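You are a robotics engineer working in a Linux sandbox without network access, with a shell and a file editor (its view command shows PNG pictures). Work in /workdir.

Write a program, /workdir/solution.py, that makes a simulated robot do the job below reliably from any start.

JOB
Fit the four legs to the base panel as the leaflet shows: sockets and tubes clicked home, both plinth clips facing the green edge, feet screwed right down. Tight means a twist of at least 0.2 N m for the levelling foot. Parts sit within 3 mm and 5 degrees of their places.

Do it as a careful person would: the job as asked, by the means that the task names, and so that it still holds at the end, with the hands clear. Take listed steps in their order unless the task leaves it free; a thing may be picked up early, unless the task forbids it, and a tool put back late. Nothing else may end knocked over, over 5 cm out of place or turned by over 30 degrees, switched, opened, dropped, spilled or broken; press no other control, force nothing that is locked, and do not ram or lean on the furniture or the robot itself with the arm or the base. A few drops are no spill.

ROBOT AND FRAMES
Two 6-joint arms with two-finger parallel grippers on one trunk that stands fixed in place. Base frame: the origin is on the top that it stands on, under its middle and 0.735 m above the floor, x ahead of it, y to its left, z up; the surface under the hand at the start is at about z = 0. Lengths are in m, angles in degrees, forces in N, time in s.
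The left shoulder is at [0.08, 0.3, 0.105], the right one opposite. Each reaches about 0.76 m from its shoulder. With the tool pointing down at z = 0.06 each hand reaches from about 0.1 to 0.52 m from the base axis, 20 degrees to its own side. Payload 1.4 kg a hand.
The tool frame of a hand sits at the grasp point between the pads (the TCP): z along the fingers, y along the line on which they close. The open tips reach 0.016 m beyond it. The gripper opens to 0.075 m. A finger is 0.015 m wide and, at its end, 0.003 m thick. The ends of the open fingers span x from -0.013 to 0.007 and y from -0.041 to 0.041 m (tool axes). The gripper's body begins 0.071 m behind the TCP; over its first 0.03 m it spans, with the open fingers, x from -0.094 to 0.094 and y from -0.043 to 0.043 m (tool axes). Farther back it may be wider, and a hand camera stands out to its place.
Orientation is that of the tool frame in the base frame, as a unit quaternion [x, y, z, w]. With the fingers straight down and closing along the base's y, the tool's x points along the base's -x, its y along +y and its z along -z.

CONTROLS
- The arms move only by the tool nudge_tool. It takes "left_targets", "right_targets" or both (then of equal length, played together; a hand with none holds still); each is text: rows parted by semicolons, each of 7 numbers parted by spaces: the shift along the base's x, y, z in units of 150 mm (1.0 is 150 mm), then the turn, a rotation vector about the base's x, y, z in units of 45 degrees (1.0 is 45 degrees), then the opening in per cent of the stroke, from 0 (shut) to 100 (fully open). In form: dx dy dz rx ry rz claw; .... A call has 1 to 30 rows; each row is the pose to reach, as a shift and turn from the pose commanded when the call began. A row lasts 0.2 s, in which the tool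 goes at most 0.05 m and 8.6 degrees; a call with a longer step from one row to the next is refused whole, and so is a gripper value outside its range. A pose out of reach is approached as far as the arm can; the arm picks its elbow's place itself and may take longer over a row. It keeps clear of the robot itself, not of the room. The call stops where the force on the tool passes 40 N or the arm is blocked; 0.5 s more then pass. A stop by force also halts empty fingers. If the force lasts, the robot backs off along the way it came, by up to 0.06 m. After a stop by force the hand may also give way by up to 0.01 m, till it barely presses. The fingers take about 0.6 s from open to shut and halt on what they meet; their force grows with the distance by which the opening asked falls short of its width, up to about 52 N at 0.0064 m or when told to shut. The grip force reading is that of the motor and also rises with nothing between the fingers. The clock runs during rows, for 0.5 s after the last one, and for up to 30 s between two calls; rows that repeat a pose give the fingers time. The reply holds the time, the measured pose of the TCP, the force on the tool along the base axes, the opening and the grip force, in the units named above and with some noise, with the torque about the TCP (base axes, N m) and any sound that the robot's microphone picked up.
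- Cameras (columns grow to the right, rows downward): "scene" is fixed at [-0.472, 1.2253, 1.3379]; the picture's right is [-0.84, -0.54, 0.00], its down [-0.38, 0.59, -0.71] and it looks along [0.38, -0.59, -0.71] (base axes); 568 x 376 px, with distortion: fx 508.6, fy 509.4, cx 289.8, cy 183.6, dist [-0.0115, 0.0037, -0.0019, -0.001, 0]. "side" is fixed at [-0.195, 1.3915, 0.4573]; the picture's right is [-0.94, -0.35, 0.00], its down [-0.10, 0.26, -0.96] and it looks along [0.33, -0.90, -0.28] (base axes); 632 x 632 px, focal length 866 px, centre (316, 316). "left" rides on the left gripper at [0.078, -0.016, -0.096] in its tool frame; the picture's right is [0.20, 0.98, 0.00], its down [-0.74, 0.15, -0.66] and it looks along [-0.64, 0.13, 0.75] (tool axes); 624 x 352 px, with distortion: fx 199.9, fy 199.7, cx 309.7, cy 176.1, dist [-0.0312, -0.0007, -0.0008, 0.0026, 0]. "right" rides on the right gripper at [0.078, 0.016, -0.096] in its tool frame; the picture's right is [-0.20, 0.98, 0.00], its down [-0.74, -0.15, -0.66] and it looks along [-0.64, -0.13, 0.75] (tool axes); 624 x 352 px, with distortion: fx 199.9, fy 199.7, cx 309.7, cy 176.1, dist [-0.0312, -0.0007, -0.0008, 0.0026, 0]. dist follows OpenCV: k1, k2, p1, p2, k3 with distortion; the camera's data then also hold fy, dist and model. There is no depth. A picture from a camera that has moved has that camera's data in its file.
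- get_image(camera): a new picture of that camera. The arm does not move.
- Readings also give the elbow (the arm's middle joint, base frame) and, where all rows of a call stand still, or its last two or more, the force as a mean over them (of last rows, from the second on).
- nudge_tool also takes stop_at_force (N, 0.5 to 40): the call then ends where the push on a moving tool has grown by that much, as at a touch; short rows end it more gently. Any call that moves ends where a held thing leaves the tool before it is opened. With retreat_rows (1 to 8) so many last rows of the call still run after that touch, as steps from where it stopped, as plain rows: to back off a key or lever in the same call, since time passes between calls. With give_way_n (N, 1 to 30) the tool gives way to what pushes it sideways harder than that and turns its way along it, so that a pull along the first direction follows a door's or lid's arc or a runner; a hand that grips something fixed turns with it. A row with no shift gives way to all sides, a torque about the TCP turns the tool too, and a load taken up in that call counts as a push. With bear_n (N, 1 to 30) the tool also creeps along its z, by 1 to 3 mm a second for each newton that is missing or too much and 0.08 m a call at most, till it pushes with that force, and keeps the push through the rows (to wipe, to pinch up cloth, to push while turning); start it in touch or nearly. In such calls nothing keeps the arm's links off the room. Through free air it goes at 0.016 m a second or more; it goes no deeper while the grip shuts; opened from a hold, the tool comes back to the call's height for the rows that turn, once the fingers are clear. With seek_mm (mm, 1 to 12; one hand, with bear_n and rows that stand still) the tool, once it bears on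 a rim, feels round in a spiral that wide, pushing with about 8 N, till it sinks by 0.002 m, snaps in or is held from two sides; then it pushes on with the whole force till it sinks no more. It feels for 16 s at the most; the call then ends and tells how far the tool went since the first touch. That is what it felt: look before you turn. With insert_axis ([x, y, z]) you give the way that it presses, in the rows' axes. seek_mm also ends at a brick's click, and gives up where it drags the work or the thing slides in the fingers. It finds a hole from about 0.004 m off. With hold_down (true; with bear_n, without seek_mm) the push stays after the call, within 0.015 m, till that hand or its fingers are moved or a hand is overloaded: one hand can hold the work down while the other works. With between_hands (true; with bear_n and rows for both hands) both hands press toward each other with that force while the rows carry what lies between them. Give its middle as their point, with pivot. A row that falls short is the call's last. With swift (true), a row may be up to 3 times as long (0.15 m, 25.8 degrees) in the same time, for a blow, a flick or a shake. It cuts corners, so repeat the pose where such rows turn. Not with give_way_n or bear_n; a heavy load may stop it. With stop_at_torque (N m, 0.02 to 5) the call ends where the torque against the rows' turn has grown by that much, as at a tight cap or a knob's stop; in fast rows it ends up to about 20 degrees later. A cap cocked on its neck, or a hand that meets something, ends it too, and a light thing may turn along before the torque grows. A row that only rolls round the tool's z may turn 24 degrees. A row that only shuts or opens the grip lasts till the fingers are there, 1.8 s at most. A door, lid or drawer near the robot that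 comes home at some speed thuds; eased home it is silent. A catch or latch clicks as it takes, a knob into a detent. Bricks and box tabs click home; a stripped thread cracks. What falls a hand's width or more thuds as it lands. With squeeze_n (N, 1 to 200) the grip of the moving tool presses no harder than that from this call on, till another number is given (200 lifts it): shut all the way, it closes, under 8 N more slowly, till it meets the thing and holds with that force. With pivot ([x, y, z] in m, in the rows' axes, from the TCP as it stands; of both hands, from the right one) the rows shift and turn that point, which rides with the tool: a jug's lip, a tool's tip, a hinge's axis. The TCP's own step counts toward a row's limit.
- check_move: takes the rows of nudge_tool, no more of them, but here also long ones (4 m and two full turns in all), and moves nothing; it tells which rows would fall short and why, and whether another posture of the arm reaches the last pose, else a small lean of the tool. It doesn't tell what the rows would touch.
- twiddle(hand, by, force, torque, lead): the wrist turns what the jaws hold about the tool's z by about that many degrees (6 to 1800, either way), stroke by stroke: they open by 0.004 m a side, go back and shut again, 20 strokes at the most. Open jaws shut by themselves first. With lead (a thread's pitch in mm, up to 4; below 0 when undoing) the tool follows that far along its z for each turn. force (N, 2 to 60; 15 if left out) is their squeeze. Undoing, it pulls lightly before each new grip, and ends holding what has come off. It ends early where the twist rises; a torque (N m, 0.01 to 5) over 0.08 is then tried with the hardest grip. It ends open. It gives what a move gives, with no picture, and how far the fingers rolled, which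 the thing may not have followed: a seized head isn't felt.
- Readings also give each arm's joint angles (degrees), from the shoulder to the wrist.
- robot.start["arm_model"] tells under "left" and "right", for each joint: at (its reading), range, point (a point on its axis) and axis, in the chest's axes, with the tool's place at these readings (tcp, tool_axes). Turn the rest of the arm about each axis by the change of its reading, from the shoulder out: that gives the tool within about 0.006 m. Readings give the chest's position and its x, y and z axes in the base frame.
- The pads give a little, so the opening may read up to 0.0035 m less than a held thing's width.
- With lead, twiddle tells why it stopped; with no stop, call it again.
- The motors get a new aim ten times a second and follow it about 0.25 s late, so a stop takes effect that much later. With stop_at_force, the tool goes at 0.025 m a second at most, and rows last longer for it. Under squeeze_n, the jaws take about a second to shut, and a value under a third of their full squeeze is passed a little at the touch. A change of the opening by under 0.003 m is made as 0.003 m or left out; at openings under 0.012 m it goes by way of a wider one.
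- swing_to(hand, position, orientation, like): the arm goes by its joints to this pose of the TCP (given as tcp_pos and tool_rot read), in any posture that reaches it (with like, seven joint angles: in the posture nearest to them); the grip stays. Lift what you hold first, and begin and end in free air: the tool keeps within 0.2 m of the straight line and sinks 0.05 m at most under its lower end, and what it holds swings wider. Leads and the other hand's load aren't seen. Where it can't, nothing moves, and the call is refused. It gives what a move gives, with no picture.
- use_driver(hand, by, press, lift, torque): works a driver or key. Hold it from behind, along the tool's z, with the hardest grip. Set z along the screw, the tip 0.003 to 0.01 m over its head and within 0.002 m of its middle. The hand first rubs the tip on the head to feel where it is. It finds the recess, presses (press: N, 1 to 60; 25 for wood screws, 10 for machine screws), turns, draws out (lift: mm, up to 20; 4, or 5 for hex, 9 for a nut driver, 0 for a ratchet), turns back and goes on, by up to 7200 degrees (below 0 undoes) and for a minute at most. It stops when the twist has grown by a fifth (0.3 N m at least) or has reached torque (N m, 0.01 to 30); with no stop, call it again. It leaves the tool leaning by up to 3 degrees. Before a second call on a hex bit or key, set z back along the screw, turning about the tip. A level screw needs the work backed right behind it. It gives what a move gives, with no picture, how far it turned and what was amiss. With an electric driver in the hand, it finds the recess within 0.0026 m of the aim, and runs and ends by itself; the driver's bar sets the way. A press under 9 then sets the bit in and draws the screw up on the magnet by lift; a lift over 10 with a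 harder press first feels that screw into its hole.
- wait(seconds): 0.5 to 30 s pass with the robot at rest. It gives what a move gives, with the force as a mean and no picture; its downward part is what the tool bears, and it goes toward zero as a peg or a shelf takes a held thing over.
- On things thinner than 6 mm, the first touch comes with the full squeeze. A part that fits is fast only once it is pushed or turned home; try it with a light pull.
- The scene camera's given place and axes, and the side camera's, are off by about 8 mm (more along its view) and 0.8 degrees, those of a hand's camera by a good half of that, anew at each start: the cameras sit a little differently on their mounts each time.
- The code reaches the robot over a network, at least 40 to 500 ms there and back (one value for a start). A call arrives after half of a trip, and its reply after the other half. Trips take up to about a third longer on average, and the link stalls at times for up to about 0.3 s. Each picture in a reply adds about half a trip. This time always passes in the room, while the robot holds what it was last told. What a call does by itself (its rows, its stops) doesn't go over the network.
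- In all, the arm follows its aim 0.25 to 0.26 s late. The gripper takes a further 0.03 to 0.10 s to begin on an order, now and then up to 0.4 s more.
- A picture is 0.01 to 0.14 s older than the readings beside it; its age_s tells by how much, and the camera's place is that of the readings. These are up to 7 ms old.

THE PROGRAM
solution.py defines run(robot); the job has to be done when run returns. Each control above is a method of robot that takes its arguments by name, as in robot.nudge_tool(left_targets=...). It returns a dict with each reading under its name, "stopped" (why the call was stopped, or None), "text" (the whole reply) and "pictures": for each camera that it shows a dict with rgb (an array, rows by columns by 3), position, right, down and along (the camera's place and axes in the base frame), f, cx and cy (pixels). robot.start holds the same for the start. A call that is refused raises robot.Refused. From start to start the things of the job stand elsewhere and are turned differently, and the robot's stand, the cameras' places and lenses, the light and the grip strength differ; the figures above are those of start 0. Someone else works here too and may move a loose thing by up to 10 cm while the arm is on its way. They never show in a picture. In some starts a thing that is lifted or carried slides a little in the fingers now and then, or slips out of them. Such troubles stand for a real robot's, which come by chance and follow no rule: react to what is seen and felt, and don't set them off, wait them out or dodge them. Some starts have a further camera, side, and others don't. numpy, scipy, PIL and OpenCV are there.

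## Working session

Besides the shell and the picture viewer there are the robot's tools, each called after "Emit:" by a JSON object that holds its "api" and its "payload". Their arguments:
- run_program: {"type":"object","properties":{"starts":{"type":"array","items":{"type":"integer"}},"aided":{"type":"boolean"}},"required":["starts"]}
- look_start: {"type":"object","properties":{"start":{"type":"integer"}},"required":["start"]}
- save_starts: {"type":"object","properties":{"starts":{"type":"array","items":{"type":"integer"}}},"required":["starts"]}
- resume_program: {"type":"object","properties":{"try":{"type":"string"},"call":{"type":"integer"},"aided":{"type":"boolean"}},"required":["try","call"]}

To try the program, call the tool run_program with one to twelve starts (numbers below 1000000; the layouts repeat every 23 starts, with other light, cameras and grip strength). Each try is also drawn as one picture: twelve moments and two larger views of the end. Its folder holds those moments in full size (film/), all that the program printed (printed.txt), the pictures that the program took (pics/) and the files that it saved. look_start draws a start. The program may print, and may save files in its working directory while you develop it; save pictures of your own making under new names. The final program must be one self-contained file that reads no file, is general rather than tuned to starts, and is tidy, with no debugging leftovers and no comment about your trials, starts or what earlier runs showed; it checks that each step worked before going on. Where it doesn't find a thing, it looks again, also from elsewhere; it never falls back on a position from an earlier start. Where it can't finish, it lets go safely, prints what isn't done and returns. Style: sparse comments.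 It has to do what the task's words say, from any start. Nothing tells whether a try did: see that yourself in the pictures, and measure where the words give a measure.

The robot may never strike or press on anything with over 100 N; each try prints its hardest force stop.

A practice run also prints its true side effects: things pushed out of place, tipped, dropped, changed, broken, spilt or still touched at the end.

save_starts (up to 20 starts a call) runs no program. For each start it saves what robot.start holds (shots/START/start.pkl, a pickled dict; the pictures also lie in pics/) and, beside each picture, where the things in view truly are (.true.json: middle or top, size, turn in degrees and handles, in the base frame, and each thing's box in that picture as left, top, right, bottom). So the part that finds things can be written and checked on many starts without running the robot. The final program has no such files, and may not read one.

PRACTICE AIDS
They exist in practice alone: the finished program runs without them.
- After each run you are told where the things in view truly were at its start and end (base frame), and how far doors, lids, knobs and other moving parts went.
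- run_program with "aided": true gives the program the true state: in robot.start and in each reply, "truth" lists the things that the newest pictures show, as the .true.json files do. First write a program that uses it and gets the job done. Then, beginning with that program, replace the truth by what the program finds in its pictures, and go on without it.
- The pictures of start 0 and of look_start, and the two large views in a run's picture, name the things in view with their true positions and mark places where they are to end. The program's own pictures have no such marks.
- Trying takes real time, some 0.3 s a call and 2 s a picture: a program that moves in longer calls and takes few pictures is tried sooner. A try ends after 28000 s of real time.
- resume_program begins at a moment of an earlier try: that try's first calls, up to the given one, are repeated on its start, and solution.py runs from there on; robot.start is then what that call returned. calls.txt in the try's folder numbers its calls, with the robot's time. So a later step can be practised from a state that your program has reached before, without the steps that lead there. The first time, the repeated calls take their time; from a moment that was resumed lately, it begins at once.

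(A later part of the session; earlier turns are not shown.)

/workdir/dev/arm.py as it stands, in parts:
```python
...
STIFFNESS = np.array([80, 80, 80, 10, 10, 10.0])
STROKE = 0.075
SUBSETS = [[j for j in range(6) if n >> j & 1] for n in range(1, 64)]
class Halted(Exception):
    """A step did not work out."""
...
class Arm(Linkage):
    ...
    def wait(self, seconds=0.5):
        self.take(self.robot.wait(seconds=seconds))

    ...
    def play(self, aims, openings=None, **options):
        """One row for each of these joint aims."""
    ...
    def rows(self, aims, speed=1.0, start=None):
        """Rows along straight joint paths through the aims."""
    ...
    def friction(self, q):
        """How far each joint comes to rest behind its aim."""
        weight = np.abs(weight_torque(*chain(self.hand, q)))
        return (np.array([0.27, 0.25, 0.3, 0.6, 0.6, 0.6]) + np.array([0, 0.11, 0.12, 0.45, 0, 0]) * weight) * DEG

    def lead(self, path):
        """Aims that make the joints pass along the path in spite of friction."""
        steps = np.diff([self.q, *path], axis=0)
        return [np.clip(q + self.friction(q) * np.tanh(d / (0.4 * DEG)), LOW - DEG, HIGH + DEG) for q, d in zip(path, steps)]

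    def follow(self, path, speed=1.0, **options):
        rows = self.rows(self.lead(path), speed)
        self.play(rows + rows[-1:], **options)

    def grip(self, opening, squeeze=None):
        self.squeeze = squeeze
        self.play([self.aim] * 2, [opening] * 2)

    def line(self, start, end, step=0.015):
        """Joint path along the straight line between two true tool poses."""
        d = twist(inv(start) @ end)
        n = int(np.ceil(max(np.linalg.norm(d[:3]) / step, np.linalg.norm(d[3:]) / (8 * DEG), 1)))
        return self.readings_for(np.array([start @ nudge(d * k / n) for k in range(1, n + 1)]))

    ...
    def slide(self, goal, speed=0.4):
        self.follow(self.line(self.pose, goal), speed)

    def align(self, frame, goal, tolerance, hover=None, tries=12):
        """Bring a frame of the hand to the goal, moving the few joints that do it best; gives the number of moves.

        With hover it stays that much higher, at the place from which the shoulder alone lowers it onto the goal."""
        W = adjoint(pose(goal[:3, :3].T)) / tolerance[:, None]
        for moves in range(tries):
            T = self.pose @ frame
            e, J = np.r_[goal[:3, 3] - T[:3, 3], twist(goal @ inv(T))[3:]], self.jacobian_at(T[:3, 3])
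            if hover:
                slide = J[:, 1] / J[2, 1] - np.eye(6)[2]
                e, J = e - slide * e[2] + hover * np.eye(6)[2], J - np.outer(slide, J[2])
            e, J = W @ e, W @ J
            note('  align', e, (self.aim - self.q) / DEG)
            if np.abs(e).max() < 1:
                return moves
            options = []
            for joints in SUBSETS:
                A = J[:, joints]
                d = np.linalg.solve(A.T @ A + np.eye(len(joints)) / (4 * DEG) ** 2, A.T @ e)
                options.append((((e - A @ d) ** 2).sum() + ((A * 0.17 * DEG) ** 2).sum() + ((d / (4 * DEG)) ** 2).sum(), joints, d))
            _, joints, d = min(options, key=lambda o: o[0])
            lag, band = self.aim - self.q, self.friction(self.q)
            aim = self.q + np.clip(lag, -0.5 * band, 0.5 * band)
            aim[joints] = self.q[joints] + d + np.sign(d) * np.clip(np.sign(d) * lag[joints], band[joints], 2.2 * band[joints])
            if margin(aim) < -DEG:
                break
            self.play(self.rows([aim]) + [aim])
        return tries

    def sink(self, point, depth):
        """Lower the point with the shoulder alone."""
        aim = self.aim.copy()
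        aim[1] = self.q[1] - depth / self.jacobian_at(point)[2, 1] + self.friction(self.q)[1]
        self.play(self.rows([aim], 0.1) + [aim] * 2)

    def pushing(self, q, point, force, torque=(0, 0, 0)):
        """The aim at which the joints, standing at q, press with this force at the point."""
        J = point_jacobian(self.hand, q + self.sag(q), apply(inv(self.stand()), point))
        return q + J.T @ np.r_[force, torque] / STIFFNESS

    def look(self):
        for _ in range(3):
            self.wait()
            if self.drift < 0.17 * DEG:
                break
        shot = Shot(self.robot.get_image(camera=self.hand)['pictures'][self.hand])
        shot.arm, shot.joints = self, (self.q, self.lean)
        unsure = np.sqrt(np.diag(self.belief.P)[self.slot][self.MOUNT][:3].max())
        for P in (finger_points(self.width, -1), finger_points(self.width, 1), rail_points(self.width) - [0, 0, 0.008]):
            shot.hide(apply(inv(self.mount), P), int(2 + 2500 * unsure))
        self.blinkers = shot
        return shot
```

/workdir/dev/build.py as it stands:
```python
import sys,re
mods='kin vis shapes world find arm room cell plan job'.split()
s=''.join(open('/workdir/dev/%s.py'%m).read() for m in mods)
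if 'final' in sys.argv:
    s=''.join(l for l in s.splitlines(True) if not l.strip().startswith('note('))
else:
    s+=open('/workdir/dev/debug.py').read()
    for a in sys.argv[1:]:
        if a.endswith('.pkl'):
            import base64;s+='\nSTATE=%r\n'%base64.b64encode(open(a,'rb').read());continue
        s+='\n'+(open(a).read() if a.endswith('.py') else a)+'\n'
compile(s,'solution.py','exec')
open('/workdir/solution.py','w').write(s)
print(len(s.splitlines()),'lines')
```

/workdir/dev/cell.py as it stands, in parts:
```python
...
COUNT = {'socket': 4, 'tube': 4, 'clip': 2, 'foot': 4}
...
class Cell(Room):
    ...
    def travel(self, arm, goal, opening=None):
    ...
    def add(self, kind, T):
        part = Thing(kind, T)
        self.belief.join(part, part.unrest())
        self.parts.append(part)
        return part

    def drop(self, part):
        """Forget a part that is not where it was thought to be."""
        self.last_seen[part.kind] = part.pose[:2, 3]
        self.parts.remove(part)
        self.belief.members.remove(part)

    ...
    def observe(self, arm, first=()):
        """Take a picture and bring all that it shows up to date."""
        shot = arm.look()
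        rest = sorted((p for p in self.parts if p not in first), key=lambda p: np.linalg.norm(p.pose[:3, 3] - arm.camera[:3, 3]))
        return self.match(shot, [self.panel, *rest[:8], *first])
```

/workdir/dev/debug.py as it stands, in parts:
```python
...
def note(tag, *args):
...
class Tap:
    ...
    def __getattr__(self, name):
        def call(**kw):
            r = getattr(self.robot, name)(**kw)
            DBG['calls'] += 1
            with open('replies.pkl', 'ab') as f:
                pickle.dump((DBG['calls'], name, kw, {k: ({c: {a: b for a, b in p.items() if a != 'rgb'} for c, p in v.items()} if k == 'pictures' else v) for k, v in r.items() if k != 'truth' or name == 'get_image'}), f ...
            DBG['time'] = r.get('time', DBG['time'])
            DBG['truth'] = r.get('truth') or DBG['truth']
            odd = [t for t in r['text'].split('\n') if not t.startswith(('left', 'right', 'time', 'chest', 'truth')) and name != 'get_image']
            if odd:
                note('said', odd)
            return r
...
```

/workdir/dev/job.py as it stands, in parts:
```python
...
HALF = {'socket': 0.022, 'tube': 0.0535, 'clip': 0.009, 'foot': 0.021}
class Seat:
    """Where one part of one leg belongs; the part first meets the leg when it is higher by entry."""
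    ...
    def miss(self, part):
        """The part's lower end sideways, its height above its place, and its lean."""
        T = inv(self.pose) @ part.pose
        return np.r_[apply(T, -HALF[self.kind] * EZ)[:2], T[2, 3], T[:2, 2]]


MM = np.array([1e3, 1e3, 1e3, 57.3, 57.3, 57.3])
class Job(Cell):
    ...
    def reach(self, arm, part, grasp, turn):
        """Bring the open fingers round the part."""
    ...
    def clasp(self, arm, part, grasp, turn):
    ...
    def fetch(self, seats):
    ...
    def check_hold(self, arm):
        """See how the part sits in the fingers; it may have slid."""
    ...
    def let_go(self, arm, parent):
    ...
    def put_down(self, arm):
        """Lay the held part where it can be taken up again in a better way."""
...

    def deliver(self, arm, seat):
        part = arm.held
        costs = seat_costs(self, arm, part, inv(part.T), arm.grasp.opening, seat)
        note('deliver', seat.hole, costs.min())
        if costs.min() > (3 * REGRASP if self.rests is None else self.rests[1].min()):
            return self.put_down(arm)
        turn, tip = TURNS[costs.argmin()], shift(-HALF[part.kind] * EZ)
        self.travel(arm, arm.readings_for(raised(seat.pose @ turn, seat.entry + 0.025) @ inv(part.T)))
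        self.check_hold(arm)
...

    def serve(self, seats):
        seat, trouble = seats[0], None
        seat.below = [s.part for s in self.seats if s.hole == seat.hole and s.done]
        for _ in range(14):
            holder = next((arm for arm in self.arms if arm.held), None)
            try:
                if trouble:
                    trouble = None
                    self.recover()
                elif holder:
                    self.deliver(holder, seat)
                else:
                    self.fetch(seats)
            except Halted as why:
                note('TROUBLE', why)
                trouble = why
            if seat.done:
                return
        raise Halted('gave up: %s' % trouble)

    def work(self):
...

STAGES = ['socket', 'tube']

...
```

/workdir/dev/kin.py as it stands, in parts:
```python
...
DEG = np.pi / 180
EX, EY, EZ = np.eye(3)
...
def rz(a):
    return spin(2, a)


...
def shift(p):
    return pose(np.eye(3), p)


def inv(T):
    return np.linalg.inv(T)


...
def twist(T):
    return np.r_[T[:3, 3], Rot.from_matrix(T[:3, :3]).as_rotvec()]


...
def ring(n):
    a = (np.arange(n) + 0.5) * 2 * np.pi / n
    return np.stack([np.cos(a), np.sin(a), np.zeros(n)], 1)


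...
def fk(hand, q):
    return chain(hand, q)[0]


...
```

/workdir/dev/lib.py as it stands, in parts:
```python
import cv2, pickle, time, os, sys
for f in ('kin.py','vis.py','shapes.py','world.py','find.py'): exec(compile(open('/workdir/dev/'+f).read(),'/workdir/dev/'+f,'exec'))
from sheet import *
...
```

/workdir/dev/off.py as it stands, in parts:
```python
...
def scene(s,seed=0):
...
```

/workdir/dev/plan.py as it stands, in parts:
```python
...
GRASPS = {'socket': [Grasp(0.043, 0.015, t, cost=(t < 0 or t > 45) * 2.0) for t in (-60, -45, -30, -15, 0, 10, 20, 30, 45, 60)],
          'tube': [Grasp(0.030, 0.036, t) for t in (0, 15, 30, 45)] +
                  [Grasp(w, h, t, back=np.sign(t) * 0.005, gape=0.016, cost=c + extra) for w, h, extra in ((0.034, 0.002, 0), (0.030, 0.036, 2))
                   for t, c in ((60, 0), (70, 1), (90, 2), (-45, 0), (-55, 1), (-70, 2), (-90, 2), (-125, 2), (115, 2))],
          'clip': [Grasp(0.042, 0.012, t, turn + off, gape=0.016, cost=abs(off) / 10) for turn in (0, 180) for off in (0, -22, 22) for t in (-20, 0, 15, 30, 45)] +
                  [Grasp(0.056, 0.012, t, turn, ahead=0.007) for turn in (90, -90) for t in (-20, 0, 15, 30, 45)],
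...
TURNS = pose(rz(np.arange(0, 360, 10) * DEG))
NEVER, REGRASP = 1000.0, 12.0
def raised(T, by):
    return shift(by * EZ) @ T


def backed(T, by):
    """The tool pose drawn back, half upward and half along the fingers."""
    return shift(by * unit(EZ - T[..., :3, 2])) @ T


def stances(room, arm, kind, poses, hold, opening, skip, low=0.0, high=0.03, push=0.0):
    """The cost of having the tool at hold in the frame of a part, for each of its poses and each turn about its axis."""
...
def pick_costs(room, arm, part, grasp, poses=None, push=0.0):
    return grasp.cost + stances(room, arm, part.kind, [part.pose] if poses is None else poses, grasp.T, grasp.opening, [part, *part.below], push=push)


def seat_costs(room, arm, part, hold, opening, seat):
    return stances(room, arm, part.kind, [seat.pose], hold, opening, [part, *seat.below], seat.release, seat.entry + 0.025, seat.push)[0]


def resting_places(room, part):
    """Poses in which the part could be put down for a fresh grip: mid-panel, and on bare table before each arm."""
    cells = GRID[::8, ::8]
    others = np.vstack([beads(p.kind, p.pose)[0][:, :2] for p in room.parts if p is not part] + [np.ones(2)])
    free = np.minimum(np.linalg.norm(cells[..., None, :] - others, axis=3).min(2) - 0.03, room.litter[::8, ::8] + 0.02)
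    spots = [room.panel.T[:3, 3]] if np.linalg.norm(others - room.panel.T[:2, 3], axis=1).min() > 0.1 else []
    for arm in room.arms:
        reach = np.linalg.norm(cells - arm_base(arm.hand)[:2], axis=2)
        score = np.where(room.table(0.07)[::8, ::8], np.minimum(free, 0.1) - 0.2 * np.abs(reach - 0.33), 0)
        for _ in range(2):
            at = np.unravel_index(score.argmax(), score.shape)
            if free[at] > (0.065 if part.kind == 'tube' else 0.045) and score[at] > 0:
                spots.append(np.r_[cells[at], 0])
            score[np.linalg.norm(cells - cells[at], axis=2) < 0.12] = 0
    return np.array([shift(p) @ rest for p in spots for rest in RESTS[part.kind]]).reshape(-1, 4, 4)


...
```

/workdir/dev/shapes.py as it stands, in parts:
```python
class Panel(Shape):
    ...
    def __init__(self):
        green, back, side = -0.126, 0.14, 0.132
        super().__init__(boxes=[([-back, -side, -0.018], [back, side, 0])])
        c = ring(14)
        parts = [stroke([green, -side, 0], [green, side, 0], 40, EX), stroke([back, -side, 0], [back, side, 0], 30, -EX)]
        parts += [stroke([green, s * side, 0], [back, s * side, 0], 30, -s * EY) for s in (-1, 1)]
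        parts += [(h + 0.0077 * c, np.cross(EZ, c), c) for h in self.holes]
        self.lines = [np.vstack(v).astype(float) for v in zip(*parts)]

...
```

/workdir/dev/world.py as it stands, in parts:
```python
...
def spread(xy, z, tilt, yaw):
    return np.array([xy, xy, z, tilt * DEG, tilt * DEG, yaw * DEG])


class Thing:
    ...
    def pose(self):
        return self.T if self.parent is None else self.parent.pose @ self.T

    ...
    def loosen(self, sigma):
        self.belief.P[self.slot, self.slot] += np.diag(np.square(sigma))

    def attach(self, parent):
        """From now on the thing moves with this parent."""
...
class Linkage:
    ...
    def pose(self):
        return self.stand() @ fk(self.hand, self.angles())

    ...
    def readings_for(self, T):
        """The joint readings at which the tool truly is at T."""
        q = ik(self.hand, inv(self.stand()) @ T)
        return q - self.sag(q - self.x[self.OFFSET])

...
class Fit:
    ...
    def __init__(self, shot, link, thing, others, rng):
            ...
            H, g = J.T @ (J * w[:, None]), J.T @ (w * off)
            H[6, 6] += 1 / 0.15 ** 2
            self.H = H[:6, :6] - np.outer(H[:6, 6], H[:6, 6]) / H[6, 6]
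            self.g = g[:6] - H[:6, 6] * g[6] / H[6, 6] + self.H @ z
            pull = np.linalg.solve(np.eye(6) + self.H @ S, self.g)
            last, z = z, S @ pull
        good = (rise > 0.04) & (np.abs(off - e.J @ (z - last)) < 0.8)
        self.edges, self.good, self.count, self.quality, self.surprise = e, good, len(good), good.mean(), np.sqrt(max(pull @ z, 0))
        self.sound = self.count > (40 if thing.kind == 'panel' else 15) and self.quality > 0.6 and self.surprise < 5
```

```bash
cd /workdir/dev; python3 - <<'E'
def sub(fn,a,b,cnt=1):
    s=open(fn).read(); assert a in s,(fn,a); open(fn,'w').write(s.replace(a,b,cnt))
sub('debug.py',"'chest', 'truth'))","'chest', 'truth', 'stops so'))")
sub('world.py',"(40 if thing.kind == 'panel' else 15)","(30 if thing.kind == 'panel' else 15)")
sub('shapes.py',"side, 0], 40, EX)","side, 0], 70, EX)")
sub('shapes.py',"side, 0], 30, -EX)","side, 0], 60, -EX)")
sub('shapes.py',"s * side, 0], 30, -s * EY)","s * side, 0], 60, -s * EY)")
sub('shapes.py',"c = ring(14)","c = ring(20)")
sub('arm.py','''        self.follow(self.line(self.pose, goal), speed)
''','''        path = self.line(self.pose, goal)
        if not np.isfinite(path).all():
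            raise Halted('the %s arm cannot reach there' % self.hand)
        self.follow(path, speed)
''')
sub('arm.py','''        aim = self.aim.copy()
        aim[1] =''','''        aim = self.slack(0.25)
        self.play([aim])
        aim = aim.copy()
        aim[1] =''')
sub('arm.py','''            aim = self.q + np.clip(lag, -0.5 * band, 0.5 * band)
''','''            aim = self.slack(0.4)
''')
sub('arm.py','''    def lead(self''','''    def slack(self, share):
        """The present aim, eased so that no joint is about to slip."""
        band = share * self.friction(self.q)
        return self.q + np.clip(self.aim - self.q, -band, band)

    def lead(self''')
sub('arm.py','''    def look(self)''','''    def bear(self, q, point, force, speed=0.2):
        """Press down toward the joints q, but no harder than the robot allows; gives the force that was asked."""
        aim = self.pushing(q, point, -force * EZ)
        share = min(1.0, MOST_OVERREACH / max(np.linalg.norm((fk(self.hand, aim) - fk(self.hand, self.q))[:3, 3]), 1e-6))
        aim = self.q + share * (aim - self.q)
        self.play(self.rows([aim], speed) + [aim] * 2)
        return share * force

    def look(self)''')
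sub('arm.py','STROKE = 0.075','STROKE, MOST_OVERREACH = 0.075, 0.124')
sub('plan.py','''def resting_places(''','''def sweep(costs):
    """The longest run of usable turns: the angle at its anticlockwise end, and its length."""
    ok = np.tile(costs < 20, 2)
    runs = [min(np.argmin(np.r_[ok[k + len(costs):k:-1], False]), 18) for k in range(len(costs))]
    k = int(np.argmax([n - 0.01 * np.roll(costs, -k - 1)[::-1][:n].sum() for k, n in enumerate(runs)]))
    return k * 10 * DEG, (runs[k] - 1) * 10 * DEG


def resting_places(''')
s=open('job.py').read()
a=s.index('    def deliver(');b=s.index('    def serve(')
s=s[:a]+'''    def engage(self, arm, seat, turn, height, slack):
        """Line the held part up over what it meets at this height above its place, and lower it a little way in."""
        part, tip = arm.held, shift(-HALF[seat.kind] * EZ)
        tolerance = np.r_[slack, slack, 0.003, 1.5 * DEG, 1.5 * DEG, (2 if part.kind == 'clip' else 6) * DEG]
        for _ in range(4):
            arm.slide(raised(seat.pose @ turn, height + 0.009) @ inv(part.T), 0.3)
            for _ in range(4):
                self.check_hold(arm)
                if arm.align(part.T @ tip, raised(seat.pose @ turn, height) @ tip, tolerance, hover=0.006) == 0:
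                    break
            note('hover', seat.miss(part) * MM[:5])
            arm.sink(part.pose[:3, 3], seat.miss(part)[2] - height + 0.003)
            note('sunk', seat.miss(part) * MM[:5], arm.force)
            if np.linalg.norm(seat.miss(part)[:2]) < 0.001 + 2 * slack:
                arm.bear(arm.readings_for(raised(seat.pose @ turn, height - 0.012) @ inv(part.T)), part.pose[:3, 3], 6 * (part.kind == 'socket'))
                note('tried', seat.miss(part) * MM[:5], arm.force)
                if seat.miss(part)[2] < height - 0.0045 or part.kind == 'foot':
                    return
        raise Halted('the %s does not go in' % part.kind)

    def press_home(self, arm, seat, turn):
        """Push harder and harder till the part snaps in."""
        part, arm.heard = arm.held, ''
        q = arm.readings_for(seat.pose @ turn @ inv(part.T))
        for force in (3, 12, 17, 22, 27, 32, 36):
            given = arm.bear(q, seat.pose[:3, 3], force)
            note('push', given, seat.miss(part) * MM[:5], arm.force, arm.width)
            seat.done = 'snap' in arm.heard
            if seat.done or given < force:
                break
        arm.bear(q, seat.pose[:3, 3], 0, 0.3)
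        seat.done = 'snap' in arm.heard

    def thread_clip(self, arm, seat, turn):
        part = arm.held
        self.engage(arm, seat, turn, seat.entry - 0.0335, 0.0005)
        for height in (0.025, 0.012, 0.006):
            arm.slide(raised(seat.pose @ turn, height) @ inv(part.T), 0.15)
            note('clip', seat.miss(part) * MM[:5], twist(inv(seat.pose) @ part.pose)[5] / DEG, arm.force)
            self.check_hold(arm)
        seat.done = True

    def stroke(self, arm, seat, hold, start, length, height):
        """Turn the gripped foot clockwise, following its thread down."""
        angles = np.linspace(0, length, 2 + int(length / (8 * DEG)))[1:]
        tool = raised(seat.pose @ pose(rz(start - angles)), (height - 0.001 - PITCH * angles / (2 * np.pi))[:, None]) @ hold
        arm.follow(arm.readings_for(tool), 0.9)
        note('stroke', twist(inv(tool[-1]) @ arm.pose) * MM, arm.force, arm.torque, arm.width)

    def screw(self, seat):
        part = seat.part
        options = [(*sweep(seat_costs(self, arm, part, grasp.T, STROKE, seat, 0.0)), arm, grasp) for arm in self.arms for grasp in GRASPS['foot']]
        start, length, arm, grasp = max(options, key=lambda o: o[1] - 0.001 * o[3].tilt)
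        note('screw', arm.hand, grasp.tilt, start / DEG, length / DEG)
        part.T = raised(seat.T, seat.miss(part)[2])
        self.reach(arm, part, grasp, pose(rz(start)))
        for k in range(STROKES):
            height = seat.miss(part)[2]
            arm.grip(0.0, 12)
            self.stroke(arm, seat, grasp.T, start, length, height)
            arm.grip(STROKE)
            part.T = raised(part.T, -PITCH * length / (2 * np.pi))
            part.loosen(spread(0.0002, 0.0015, 0.3, 0))
            angles = np.linspace(length, 0, 2 + int(length / (8 * DEG)))[1:]
            arm.follow(arm.readings_for(raised(seat.pose @ pose(rz(start - angles)), seat.miss(part)[2]) @ grasp.T))
            self.observe(arm, [part])
            note('foot', seat.miss(part) * MM[:5])
            note('truth', arm, part)
            arm.align(np.eye(4), raised(seat.pose @ pose(rz(start)), seat.miss(part)[2]) @ grasp.T, np.r_[0.002, 0.002, 0.0015, 3 * DEG, 3 * DEG, 5 * DEG])
        arm.slide(backed(arm.pose, 0.055))
        arm.low, seat.done = False, True

    def deliver(self, arm, seat):
        part = arm.held
        costs = seat_costs(self, arm, part, inv(part.T), arm.grasp.opening, seat)
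        note('deliver', seat.hole, costs.min())
        if costs.min() > (3 * REGRASP if self.rests is None else self.rests[1].min()):
            return self.put_down(arm)
        start, length = sweep(costs) if part.kind == 'foot' and costs.min() < 20 else (costs.argmin() * 10 * DEG, 0)
        turn = pose(rz(start))
        self.travel(arm, arm.readings_for(raised(seat.pose @ turn, seat.entry + 0.025) @ inv(part.T)))
        self.check_hold(arm)
        arm.low = True
        self.engage(arm, seat, turn, seat.entry, 0.001 if part.kind == 'clip' else 0.0006)
        seat.part, part.below = part, seat.below
        if part.kind == 'clip':
            self.thread_clip(arm, seat, turn)
        elif part.kind == 'foot':
            self.check_hold(arm)
            note('truth', arm, part)
            self.stroke(arm, seat, inv(part.T), start, length, seat.miss(part)[2])
        else:
            self.press_home(arm, seat, turn)
        self.leave(arm, seat)

    def leave(self, arm, seat):
        self.panel.loosen(spread(0.0004, 0, 0, 0.1))
        self.let_go(arm, self.panel)
        self.observe(arm, [seat.part])
        note('left', seat.miss(seat.part) * MM[:5], twist(inv(seat.pose) @ seat.part.pose)[5] / DEG)
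        note('truth', arm, seat.part)

    def finish(self, seat):
        """Take a part that stands on its leg in the best grasp for the rest of the work."""
        part = seat.part
        if part.kind == 'foot':
            return self.screw(seat)
        part.T = raised(seat.T, seat.miss(part)[2])
        options = [(pick_costs(self, arm, part, grasp, push=1.0)[0], arm, grasp) for arm in self.arms for grasp in GRASPS[part.kind]]
        costs, arm, grasp = min(options, key=lambda o: o[0].min())
        turn = TURNS[costs.argmin()]
        self.reach(arm, part, grasp, turn)
        self.clasp(arm, part, grasp, turn)
        self.press_home(arm, seat, turn)
        self.leave(arm, seat)

    def recover(self, seat):
        """Get the hands into free air after a step that went wrong."""
        for arm in self.arms:
            arm.wait()
            if arm.held and arm.held is seat.part:
                self.leave(arm, seat)
            elif arm.held and arm.width < arm.held_width - 0.012:
                self.drop(arm.held)
                arm.held = None
            if arm.low:
                arm.low = False
                if arm.held:
                    arm.slide(raised(arm.pose, 0.03))
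                else:
                    arm.grip(max(arm.opening, min(arm.width + 0.012, STROKE)))
                    arm.slide(backed(arm.pose, 0.055))

'''+s[b:]
s=s.replace('self.recover()','self.recover(seat)').replace('''                else:
                    self.fetch(seats)''','''                elif seat.part:
                    self.finish(seat)
                else:
                    self.fetch(seats)''')
s=s.replace("STAGES = ['socket', 'tube']","STAGES, STROKES = list(COUNT), 30").replace("MM = np","PITCH = 0.003\nMM = np")
open('job.py','w').write(s)
sub('plan.py','''opening, seat):
    return stances(room, arm, part.kind, [seat.pose], hold, opening, [part, *seat.below], seat.release,''','''opening, seat, low=None):
    return stances(room, arm, part.kind, [seat.pose], hold, opening, [part, *seat.below], seat.release if low is None else low,''')
E
cat > t17.py <<'E'
from off import *
for s in (0,3,14,2):
    job=scene(s);job.parts=[];seats={}
    for k in COUNT:
        for h in ([0,1] if k=='clip' else range(4)):
            seats[k,h]=Seat(job.panel,k,h)
            if k!='foot': p=job.add(k,seats[k,h].pose);p.attach(job.panel);seats[k,h].part=p
    out=''
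    for h in (2,3,0,1):
        seat=seats['foot',h];seat.below=[v.part for (k,hh),v in seats.items() if hh==h and v.part];part=job.add('foot',seat.pose)
        o=[(*sweep(seat_costs(job,a,part,g.T,STROKE,seat,0.)),a,g) for a in job.arms for g in GRASPS['foot']]
        for a in job.arms:
            st,l,_,g=max([x for x in o if x[2] is a],key=lambda o:o[1]-.001*o[3].tilt);out+=' h%d %s%d %d/%d'%(h,a.hand[0],g.tilt,round(st/DEG),round(l/DEG))
    print(s,out)
E
python3 t17.py; python3 build.py
```

```text
0  h2 l40 210/120 h2 r50 270/90 h3 l40 240/130 h3 r-30 0/-10 h0 l30 200/130 h0 r40 300/120 h1 l20 220/110 h1 r50 260/30
3  h2 l50 200/110 h2 r40 270/110 h3 l40 220/120 h3 r50 240/20 h0 l40 190/130 h0 r40 300/130 h1 l30 210/130 h1 r40 290/90
14  h2 l50 160/60 h2 r50 270/130 h3 l50 210/120 h3 r50 260/90 h0 l50 180/120 h0 r20 280/120 h1 l40 200/130 h1 r40 300/120
2  h2 l40 200/120 h2 r50 280/120 h3 l30 230/130 h3 r-30 0/-10 h0 l30 190/130 h0 r40 310/130 h1 l30 200/100 h1 r40 280/60
1756 lines
```

```bash
cd /workdir; ls; ls dev runs; wc -l dev/*.py solution.py
```

```text
dev
pics
runs
shots
solution.py
start0
tmp
dev:
arm.py
build.py
cell.py
debug.py
find.py
job.py
kin.py
lib.py
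off.py
old
plan.py
rep.py
room.py
shapes.py
sheet.py
t12.py
t13.py
t14.py
t15.py
t16.py
t17.py
t2.py
t4.py
t5.py
v.py
vis.py
world.py

runs:
002_start1
004_start0
005_start0
005_start14
005_start3
006_start13
006_start17
006_start3
007_start13
007_start3
008_start0
008_start1
008_start10
008_start11
008_start2
008_start3
008_start4
008_start5
008_start6
008_start7
008_start8
008_start9
009_start3
010_start3
011_start0
011_start3
012_start12
012_start3
012_start5
012_start7
   177 dev/arm.py
    14 dev/build.py
   189 dev/cell.py
   109 dev/debug.py
   169 dev/find.py
   315 dev/job.py
   188 dev/kin.py
    30 dev/lib.py
    24 dev/off.py
    95 dev/plan.py
    21 dev/rep.py
   107 dev/room.py
    43 dev/shapes.py
    14 dev/sheet.py
     9 dev/t12.py
    23 dev/t13.py
    10 dev/t14.py
    14 dev/t15.py
     5 dev/t16.py
    14 dev/t17.py
    34 dev/t2.py
    23 dev/t4.py
    21 dev/t5.py
    15 dev/v.py
   175 dev/vis.py
   189 dev/world.py
  1756 solution.py
  3783 total
```

```bash
cd /workdir/dev; cat job.py
```

```text
# The job

HALF = {'socket': 0.022, 'tube': 0.0535, 'clip': 0.009, 'foot': 0.021}


class Seat:
    """Where one part of one leg belongs; the part first meets the leg when it is higher by entry."""
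    LEVEL = {'socket': 0.010, 'tube': 0.058, 'clip': 0.041, 'foot': 0.105}
    ENTRY = {'socket': 0.012, 'tube': 0.0275, 'clip': 0.0795, 'foot': 0.0275}

    def __init__(self, panel, kind, hole):
        self.panel, self.kind, self.hole, self.below, self.part, self.done = panel, kind, hole, [], None, False
        self.T = pose(rz(np.pi), Panel.holes[hole] + self.LEVEL[kind] * EZ)
        self.entry = self.ENTRY[kind]
        self.release = {'clip': 0.01, 'foot': self.entry - 0.005}.get(kind, 0.0)
        self.push = {'socket': 1.0, 'tube': 0.2}.get(kind, 0.0)

    @property
    def pose(self):
        return self.panel.T @ self.T

    def miss(self, part):
        """The part's lower end sideways, its height above its place, and its lean."""
        T = inv(self.pose) @ part.pose
        return np.r_[apply(T, -HALF[self.kind] * EZ)[:2], T[2, 3], T[:2, 2]]


PITCH = 0.003
MM = np.array([1e3, 1e3, 1e3, 57.3, 57.3, 57.3])


class Job(Cell):
    def choose(self, seats):
        """The part, arm and grasp for the first seat, such that all of these seats are served best."""
        kind = seats[0].kind
        loose = [p for p in self.parts if p.kind == kind and p.parent is None]
        ways = [(arm, grasp) for arm in self.arms for grasp in GRASPS[kind]]
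        picks = np.array([[pick_costs(self, arm, part, grasp).min() for arm, grasp in ways] for part in loose])
        places = np.array([[seat_costs(self, arm, loose[0], grasp.T, grasp.opening, seat).min() for arm, grasp in ways] for seat in seats])
        costs = np.minimum((places[:, None] + picks).min(2), 2 * REGRASP)
        costs[0] += NEVER * (picks.min(1) >= NEVER)
        j = linear_sum_assignment(costs)[1][0]
        note('choose', costs)
        part, total, self.rests = loose[j], picks[j] + places[0], None
        if total.min() > REGRASP:
            *self.rests, to_go = detours(self, part, ways, places[0])
            total = picks[j] + to_go
        if total.min() >= NEVER:
            raise Halted('no %s can be reached' % kind)
        return part, *ways[total.argmin()]

    def reach(self, arm, part, grasp, turn):
        """Bring the open fingers round the part."""
        def tool():
            return part.pose @ turn @ grasp.T

        note('reach', arm.hand, part.kind, part.pose[:3, 3], 'tilt', grasp.tilt)
        self.clear_for(arm)
        self.travel(arm, arm.readings_for(backed(tool(), 0.055)), grasp.opening)
        tolerance = np.r_[0.0015, 0.002, 0.0012, [3 * DEG] * 3]
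        if part.parent is None:
            part.loosen(part.unrest())
        if not self.observe(arm, [part])[part].sound and part.parent is None:
            self.drop(part)
            raise Halted('the %s has moved' % part.kind)
        arm.low = True
        arm.slide(backed(tool(), 0.003))
        arm.align(np.eye(4), tool(), tolerance)
        self.observe(arm, [part])
        arm.align(np.eye(4), tool(), 1.3 * tolerance)

    def clasp(self, arm, part, grasp, turn):
        arm.grip(0.0, 200)
        arm.wait()
        note('gripped', arm.width, twist(inv(part.pose @ turn @ grasp.T) @ arm.pose) * MM)
        if abs(arm.width + 0.002 - grasp.width) > 0.004:
            self.drop(part)
            raise Halted('the fingers missed the %s' % part.kind)
        part.T = part.T @ turn
        part.attach(arm)
        arm.held, arm.grasp, arm.held_width = part, grasp, arm.width
        part.loosen(np.r_[0.0007, 0.006, 0.0007, 5 * DEG, 2 * DEG, 5 * DEG])
        axis = part.T[:3, 2]
        part.bind(np.array([np.r_[EY, 0, 0, 0], np.r_[0, 0, 0, np.cross(axis, EY)]]),
                  np.array([inv(grasp.T)[1, 3] - part.T[1, 3], -axis[1]]), [0.0002, 0.4 * DEG])

    def fetch(self, seats):
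        kind = seats[0].kind
        if self.missing(kind):
            self.search(kind)
        if not any(p.kind == kind and p.parent is None for p in self.parts):
            raise Halted('no %s was found' % kind)
        part, arm, grasp = self.choose(seats)
        turn = TURNS[pick_costs(self, arm, part, grasp).argmin()]
        self.reach(arm, part, grasp, turn)
        self.clasp(arm, part, grasp, turn)
        arm.slide(raised(arm.pose, 0.03))
        arm.low = False
        self.check_hold(arm)

    def check_hold(self, arm):
        """See how the part sits in the fingers; it may have slid."""
        part = arm.held
        part.loosen(np.r_[0.0003, 0, 0.0003, 0, 0.5 * DEG, 0])
        fit = self.observe(arm, [part])[part]
        if not fit.sound:
            part.loosen(np.r_[0.004, 0, 0.004, 0, 10 * DEG, 0])
            fit = self.observe(arm, [part])[part]
        note('in hand', arm.width, twist(part.T @ arm.grasp.T) * MM, fit.sound)

    def let_go(self, arm, parent):
        part, arm.held = arm.held, None
        part.attach(parent)
        part.loosen(spread(0.001, 0.001, 1, 1))
        arm.grip(arm.grasp.opening)
        arm.slide(backed(arm.pose, 0.055))
        arm.low = False
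        return part

    def put_down(self, arm):
        """Lay the held part where it can be taken up again in a better way."""
        part = arm.held
        poses, rest = self.rests or (resting_places(self, part), 0)
        costs = stances(self, arm, part.kind, poses, inv(part.T), arm.grasp.opening, [part]) + np.reshape(rest, (-1, 1))
        i, k = np.unravel_index(costs.argmin(), costs.shape)
        note('put down', costs.min(), poses[i][:3, 3], poses[i][:3, 2])
        if costs.min() >= NEVER:
            raise Halted('there is no room to put the %s down' % part.kind)
        goal = poses[i] @ TURNS[k]
        self.travel(arm, arm.readings_for(raised(goal, 0.03) @ inv(part.T)))
        self.check_hold(arm)
        arm.low = True
        arm.slide(raised(goal, 0.008) @ inv(part.T))
        arm.align(part.T, goal, np.r_[0.005, 0.005, 0.003, 2 * DEG, 2 * DEG, 6 * DEG], hover=0.006)
        arm.sink(part.pose[:3, 3], part.pose[2, 3] - goal[2, 3] + 0.001)
        self.let_go(arm, None)
        part.T = pose(goal[:3, :3], np.r_[part.T[:2, 3], goal[2, 3]])
        self.belief.reset(part.slot, part.unrest())
        self.observe(arm, [part])

    def engage(self, arm, seat, turn, height, slack):
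        """Line the held part up over what it meets at this height above its place, and lower it a little way in."""
        part, tip = arm.held, shift(-HALF[seat.kind] * EZ)
        tolerance = np.r_[slack, slack, 0.003, 1.5 * DEG, 1.5 * DEG, (2 if part.kind == 'clip' else 6) * DEG]
        for _ in range(4):
            arm.slide(raised(seat.pose @ turn, height + 0.009) @ inv(part.T), 0.3)
            for _ in range(4):
                self.check_hold(arm)
                if arm.align(part.T @ tip, raised(seat.pose @ turn, height) @ tip, tolerance, hover=0.006) == 0:
                    break
            note('hover', seat.miss(part) * MM[:5])
            arm.sink(part.pose[:3, 3], seat.miss(part)[2] - height + 0.003)
            note('sunk', seat.miss(part) * MM[:5], arm.force)
            if np.linalg.norm(seat.miss(part)[:2]) < 0.001 + 2 * slack:
                arm.bear(arm.readings_for(raised(seat.pose @ turn, height - 0.012) @ inv(part.T)), part.pose[:3, 3], 6 * (part.kind == 'socket'))
                note('tried', seat.miss(part) * MM[:5], arm.force)
                if seat.miss(part)[2] < height - 0.0045 or part.kind == 'foot':
                    return
        raise Halted('the %s does not go in' % part.kind)

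    def press_home(self, arm, seat, turn):
        """Push harder and harder till the part snaps in."""
        part, arm.heard = arm.held, ''
        q = arm.readings_for(seat.pose @ turn @ inv(part.T))
        for force in (3, 12, 17, 22, 27, 32, 36):
            given = arm.bear(q, seat.pose[:3, 3], force)
            note('push', given, seat.miss(part) * MM[:5], arm.force, arm.width)
            seat.done = 'snap' in arm.heard
            if seat.done or given < force:
                break
        arm.bear(q, seat.pose[:3, 3], 0, 0.3)
        seat.done = 'snap' in arm.heard

    def thread_clip(self, arm, seat, turn):
        part = arm.held
        self.engage(arm, seat, turn, seat.entry - 0.0335, 0.0005)
        for height in (0.025, 0.012, 0.006):
            arm.slide(raised(seat.pose @ turn, height) @ inv(part.T), 0.15)
            note('clip', seat.miss(part) * MM[:5], twist(inv(seat.pose) @ part.pose)[5] / DEG, arm.force)
            self.check_hold(arm)
        seat.done = True

    def stroke(self, arm, seat, hold, start, length, height):
        """Turn the gripped foot clockwise, following its thread down."""
        angles = np.linspace(0, length, 2 + int(length / (8 * DEG)))[1:]
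        tool = raised(seat.pose @ pose(rz(start - angles)), (height - 0.001 - PITCH * angles / (2 * np.pi))[:, None]) @ hold
        arm.follow(arm.readings_for(tool), 0.9)
        note('stroke', twist(inv(tool[-1]) @ arm.pose) * MM, arm.force, arm.torque, arm.width)

    def screw(self, seat):
        part = seat.part
        options = [(*sweep(seat_costs(self, arm, part, grasp.T, STROKE, seat, 0.0)), arm, grasp) for arm in self.arms for grasp in GRASPS['foot']]
        start, length, arm, grasp = max(options, key=lambda o: o[1] - 0.001 * o[3].tilt)
        note('screw', arm.hand, grasp.tilt, start / DEG, length / DEG)
        part.T = raised(seat.T, seat.miss(part)[2])
        self.reach(arm, part, grasp, pose(rz(start)))
        for k in range(STROKES):
            height = seat.miss(part)[2]
            arm.grip(0.0, 12)
            self.stroke(arm, seat, grasp.T, start, length, height)
            arm.grip(STROKE)
            part.T = raised(part.T, -PITCH * length / (2 * np.pi))
            part.loosen(spread(0.0002, 0.0015, 0.3, 0))
            angles = np.linspace(length, 0, 2 + int(length / (8 * DEG)))[1:]
            arm.follow(arm.readings_for(raised(seat.pose @ pose(rz(start - angles)), seat.miss(part)[2]) @ grasp.T))
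            self.observe(arm, [part])
            note('foot', seat.miss(part) * MM[:5])
            note('truth', arm, part)
            arm.align(np.eye(4), raised(seat.pose @ pose(rz(start)), seat.miss(part)[2]) @ grasp.T, np.r_[0.002, 0.002, 0.0015, 3 * DEG, 3 * DEG, 5 * DEG])
        arm.slide(backed(arm.pose, 0.055))
        arm.low, seat.done = False, True

    def deliver(self, arm, seat):
        part = arm.held
        costs = seat_costs(self, arm, part, inv(part.T), arm.grasp.opening, seat)
        note('deliver', seat.hole, costs.min())
        if costs.min() > (3 * REGRASP if self.rests is None else self.rests[1].min()):
            return self.put_down(arm)
        start, length = sweep(costs) if part.kind == 'foot' and costs.min() < 20 else (costs.argmin() * 10 * DEG, 0)
        turn = pose(rz(start))
        self.travel(arm, arm.readings_for(raised(seat.pose @ turn, seat.entry + 0.025) @ inv(part.T)))
        self.check_hold(arm)
        arm.low = True
        self.engage(arm, seat, turn, seat.entry, 0.001 if part.kind == 'clip' else 0.0006)
        seat.part, part.below = part, seat.below
        if part.kind == 'clip':
            self.thread_clip(arm, seat, turn)
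        elif part.kind == 'foot':
            self.check_hold(arm)
            note('truth', arm, part)
            self.stroke(arm, seat, inv(part.T), start, length, seat.miss(part)[2])
        else:
            self.press_home(arm, seat, turn)
        self.leave(arm, seat)

    def leave(self, arm, seat):
        self.panel.loosen(spread(0.0004, 0, 0, 0.1))
        self.let_go(arm, self.panel)
        self.observe(arm, [seat.part])
        note('left', seat.miss(seat.part) * MM[:5], twist(inv(seat.pose) @ seat.part.pose)[5] / DEG)
        note('truth', arm, seat.part)

    def finish(self, seat):
        """Take a part that stands on its leg in the best grasp for the rest of the work."""
        part = seat.part
        if part.kind == 'foot':
            return self.screw(seat)
        part.T = raised(seat.T, seat.miss(part)[2])
        options = [(pick_costs(self, arm, part, grasp, push=1.0)[0], arm, grasp) for arm in self.arms for grasp in GRASPS[part.kind]]
        costs, arm, grasp = min(options, key=lambda o: o[0].min())
        turn = TURNS[costs.argmin()]
        self.reach(arm, part, grasp, turn)
        self.clasp(arm, part, grasp, turn)
        self.press_home(arm, seat, turn)
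        self.leave(arm, seat)

    def recover(self, seat):
        """Get the hands into free air after a step that went wrong."""
        for arm in self.arms:
            arm.wait()
            if arm.held and arm.held is seat.part:
                self.leave(arm, seat)
            elif arm.held and arm.width < arm.held_width - 0.012:
                self.drop(arm.held)
                arm.held = None
            if arm.low:
                arm.low = False
                if arm.held:
                    arm.slide(raised(arm.pose, 0.03))
                else:
                    arm.grip(max(arm.opening, min(arm.width + 0.012, STROKE)))
                    arm.slide(backed(arm.pose, 0.055))

    def serve(self, seats):
        seat, trouble = seats[0], None
        seat.below = [s.part for s in self.seats if s.hole == seat.hole and s.done]
        for _ in range(14):
            holder = next((arm for arm in self.arms if arm.held), None)
            try:
                if trouble:
                    trouble = None
                    self.recover(seat)
                elif holder:
                    self.deliver(holder, seat)
                elif seat.part:
                    self.finish(seat)
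                else:
                    self.fetch(seats)
            except Halted as why:
                note('TROUBLE', why)
                trouble = why
            if seat.done:
                return
        raise Halted('gave up: %s' % trouble)

    def work(self):
        if self.panel is None:
            self.survey()
            self.seats = [Seat(self.panel, kind, hole) for kind in STAGES for hole in ((0, 1) if kind == 'clip' else (2, 3, 0, 1))]
        for seat in self.seats:
            if not seat.done:
                note('checkpoint', self)
                self.serve([s for s in self.seats if s.kind == seat.kind and not s.done])


STAGES, STROKES = list(COUNT), 30


def run(robot):
    try:
        Job(robot).work()
    except Halted as why:
        print('Not done:', why)
```

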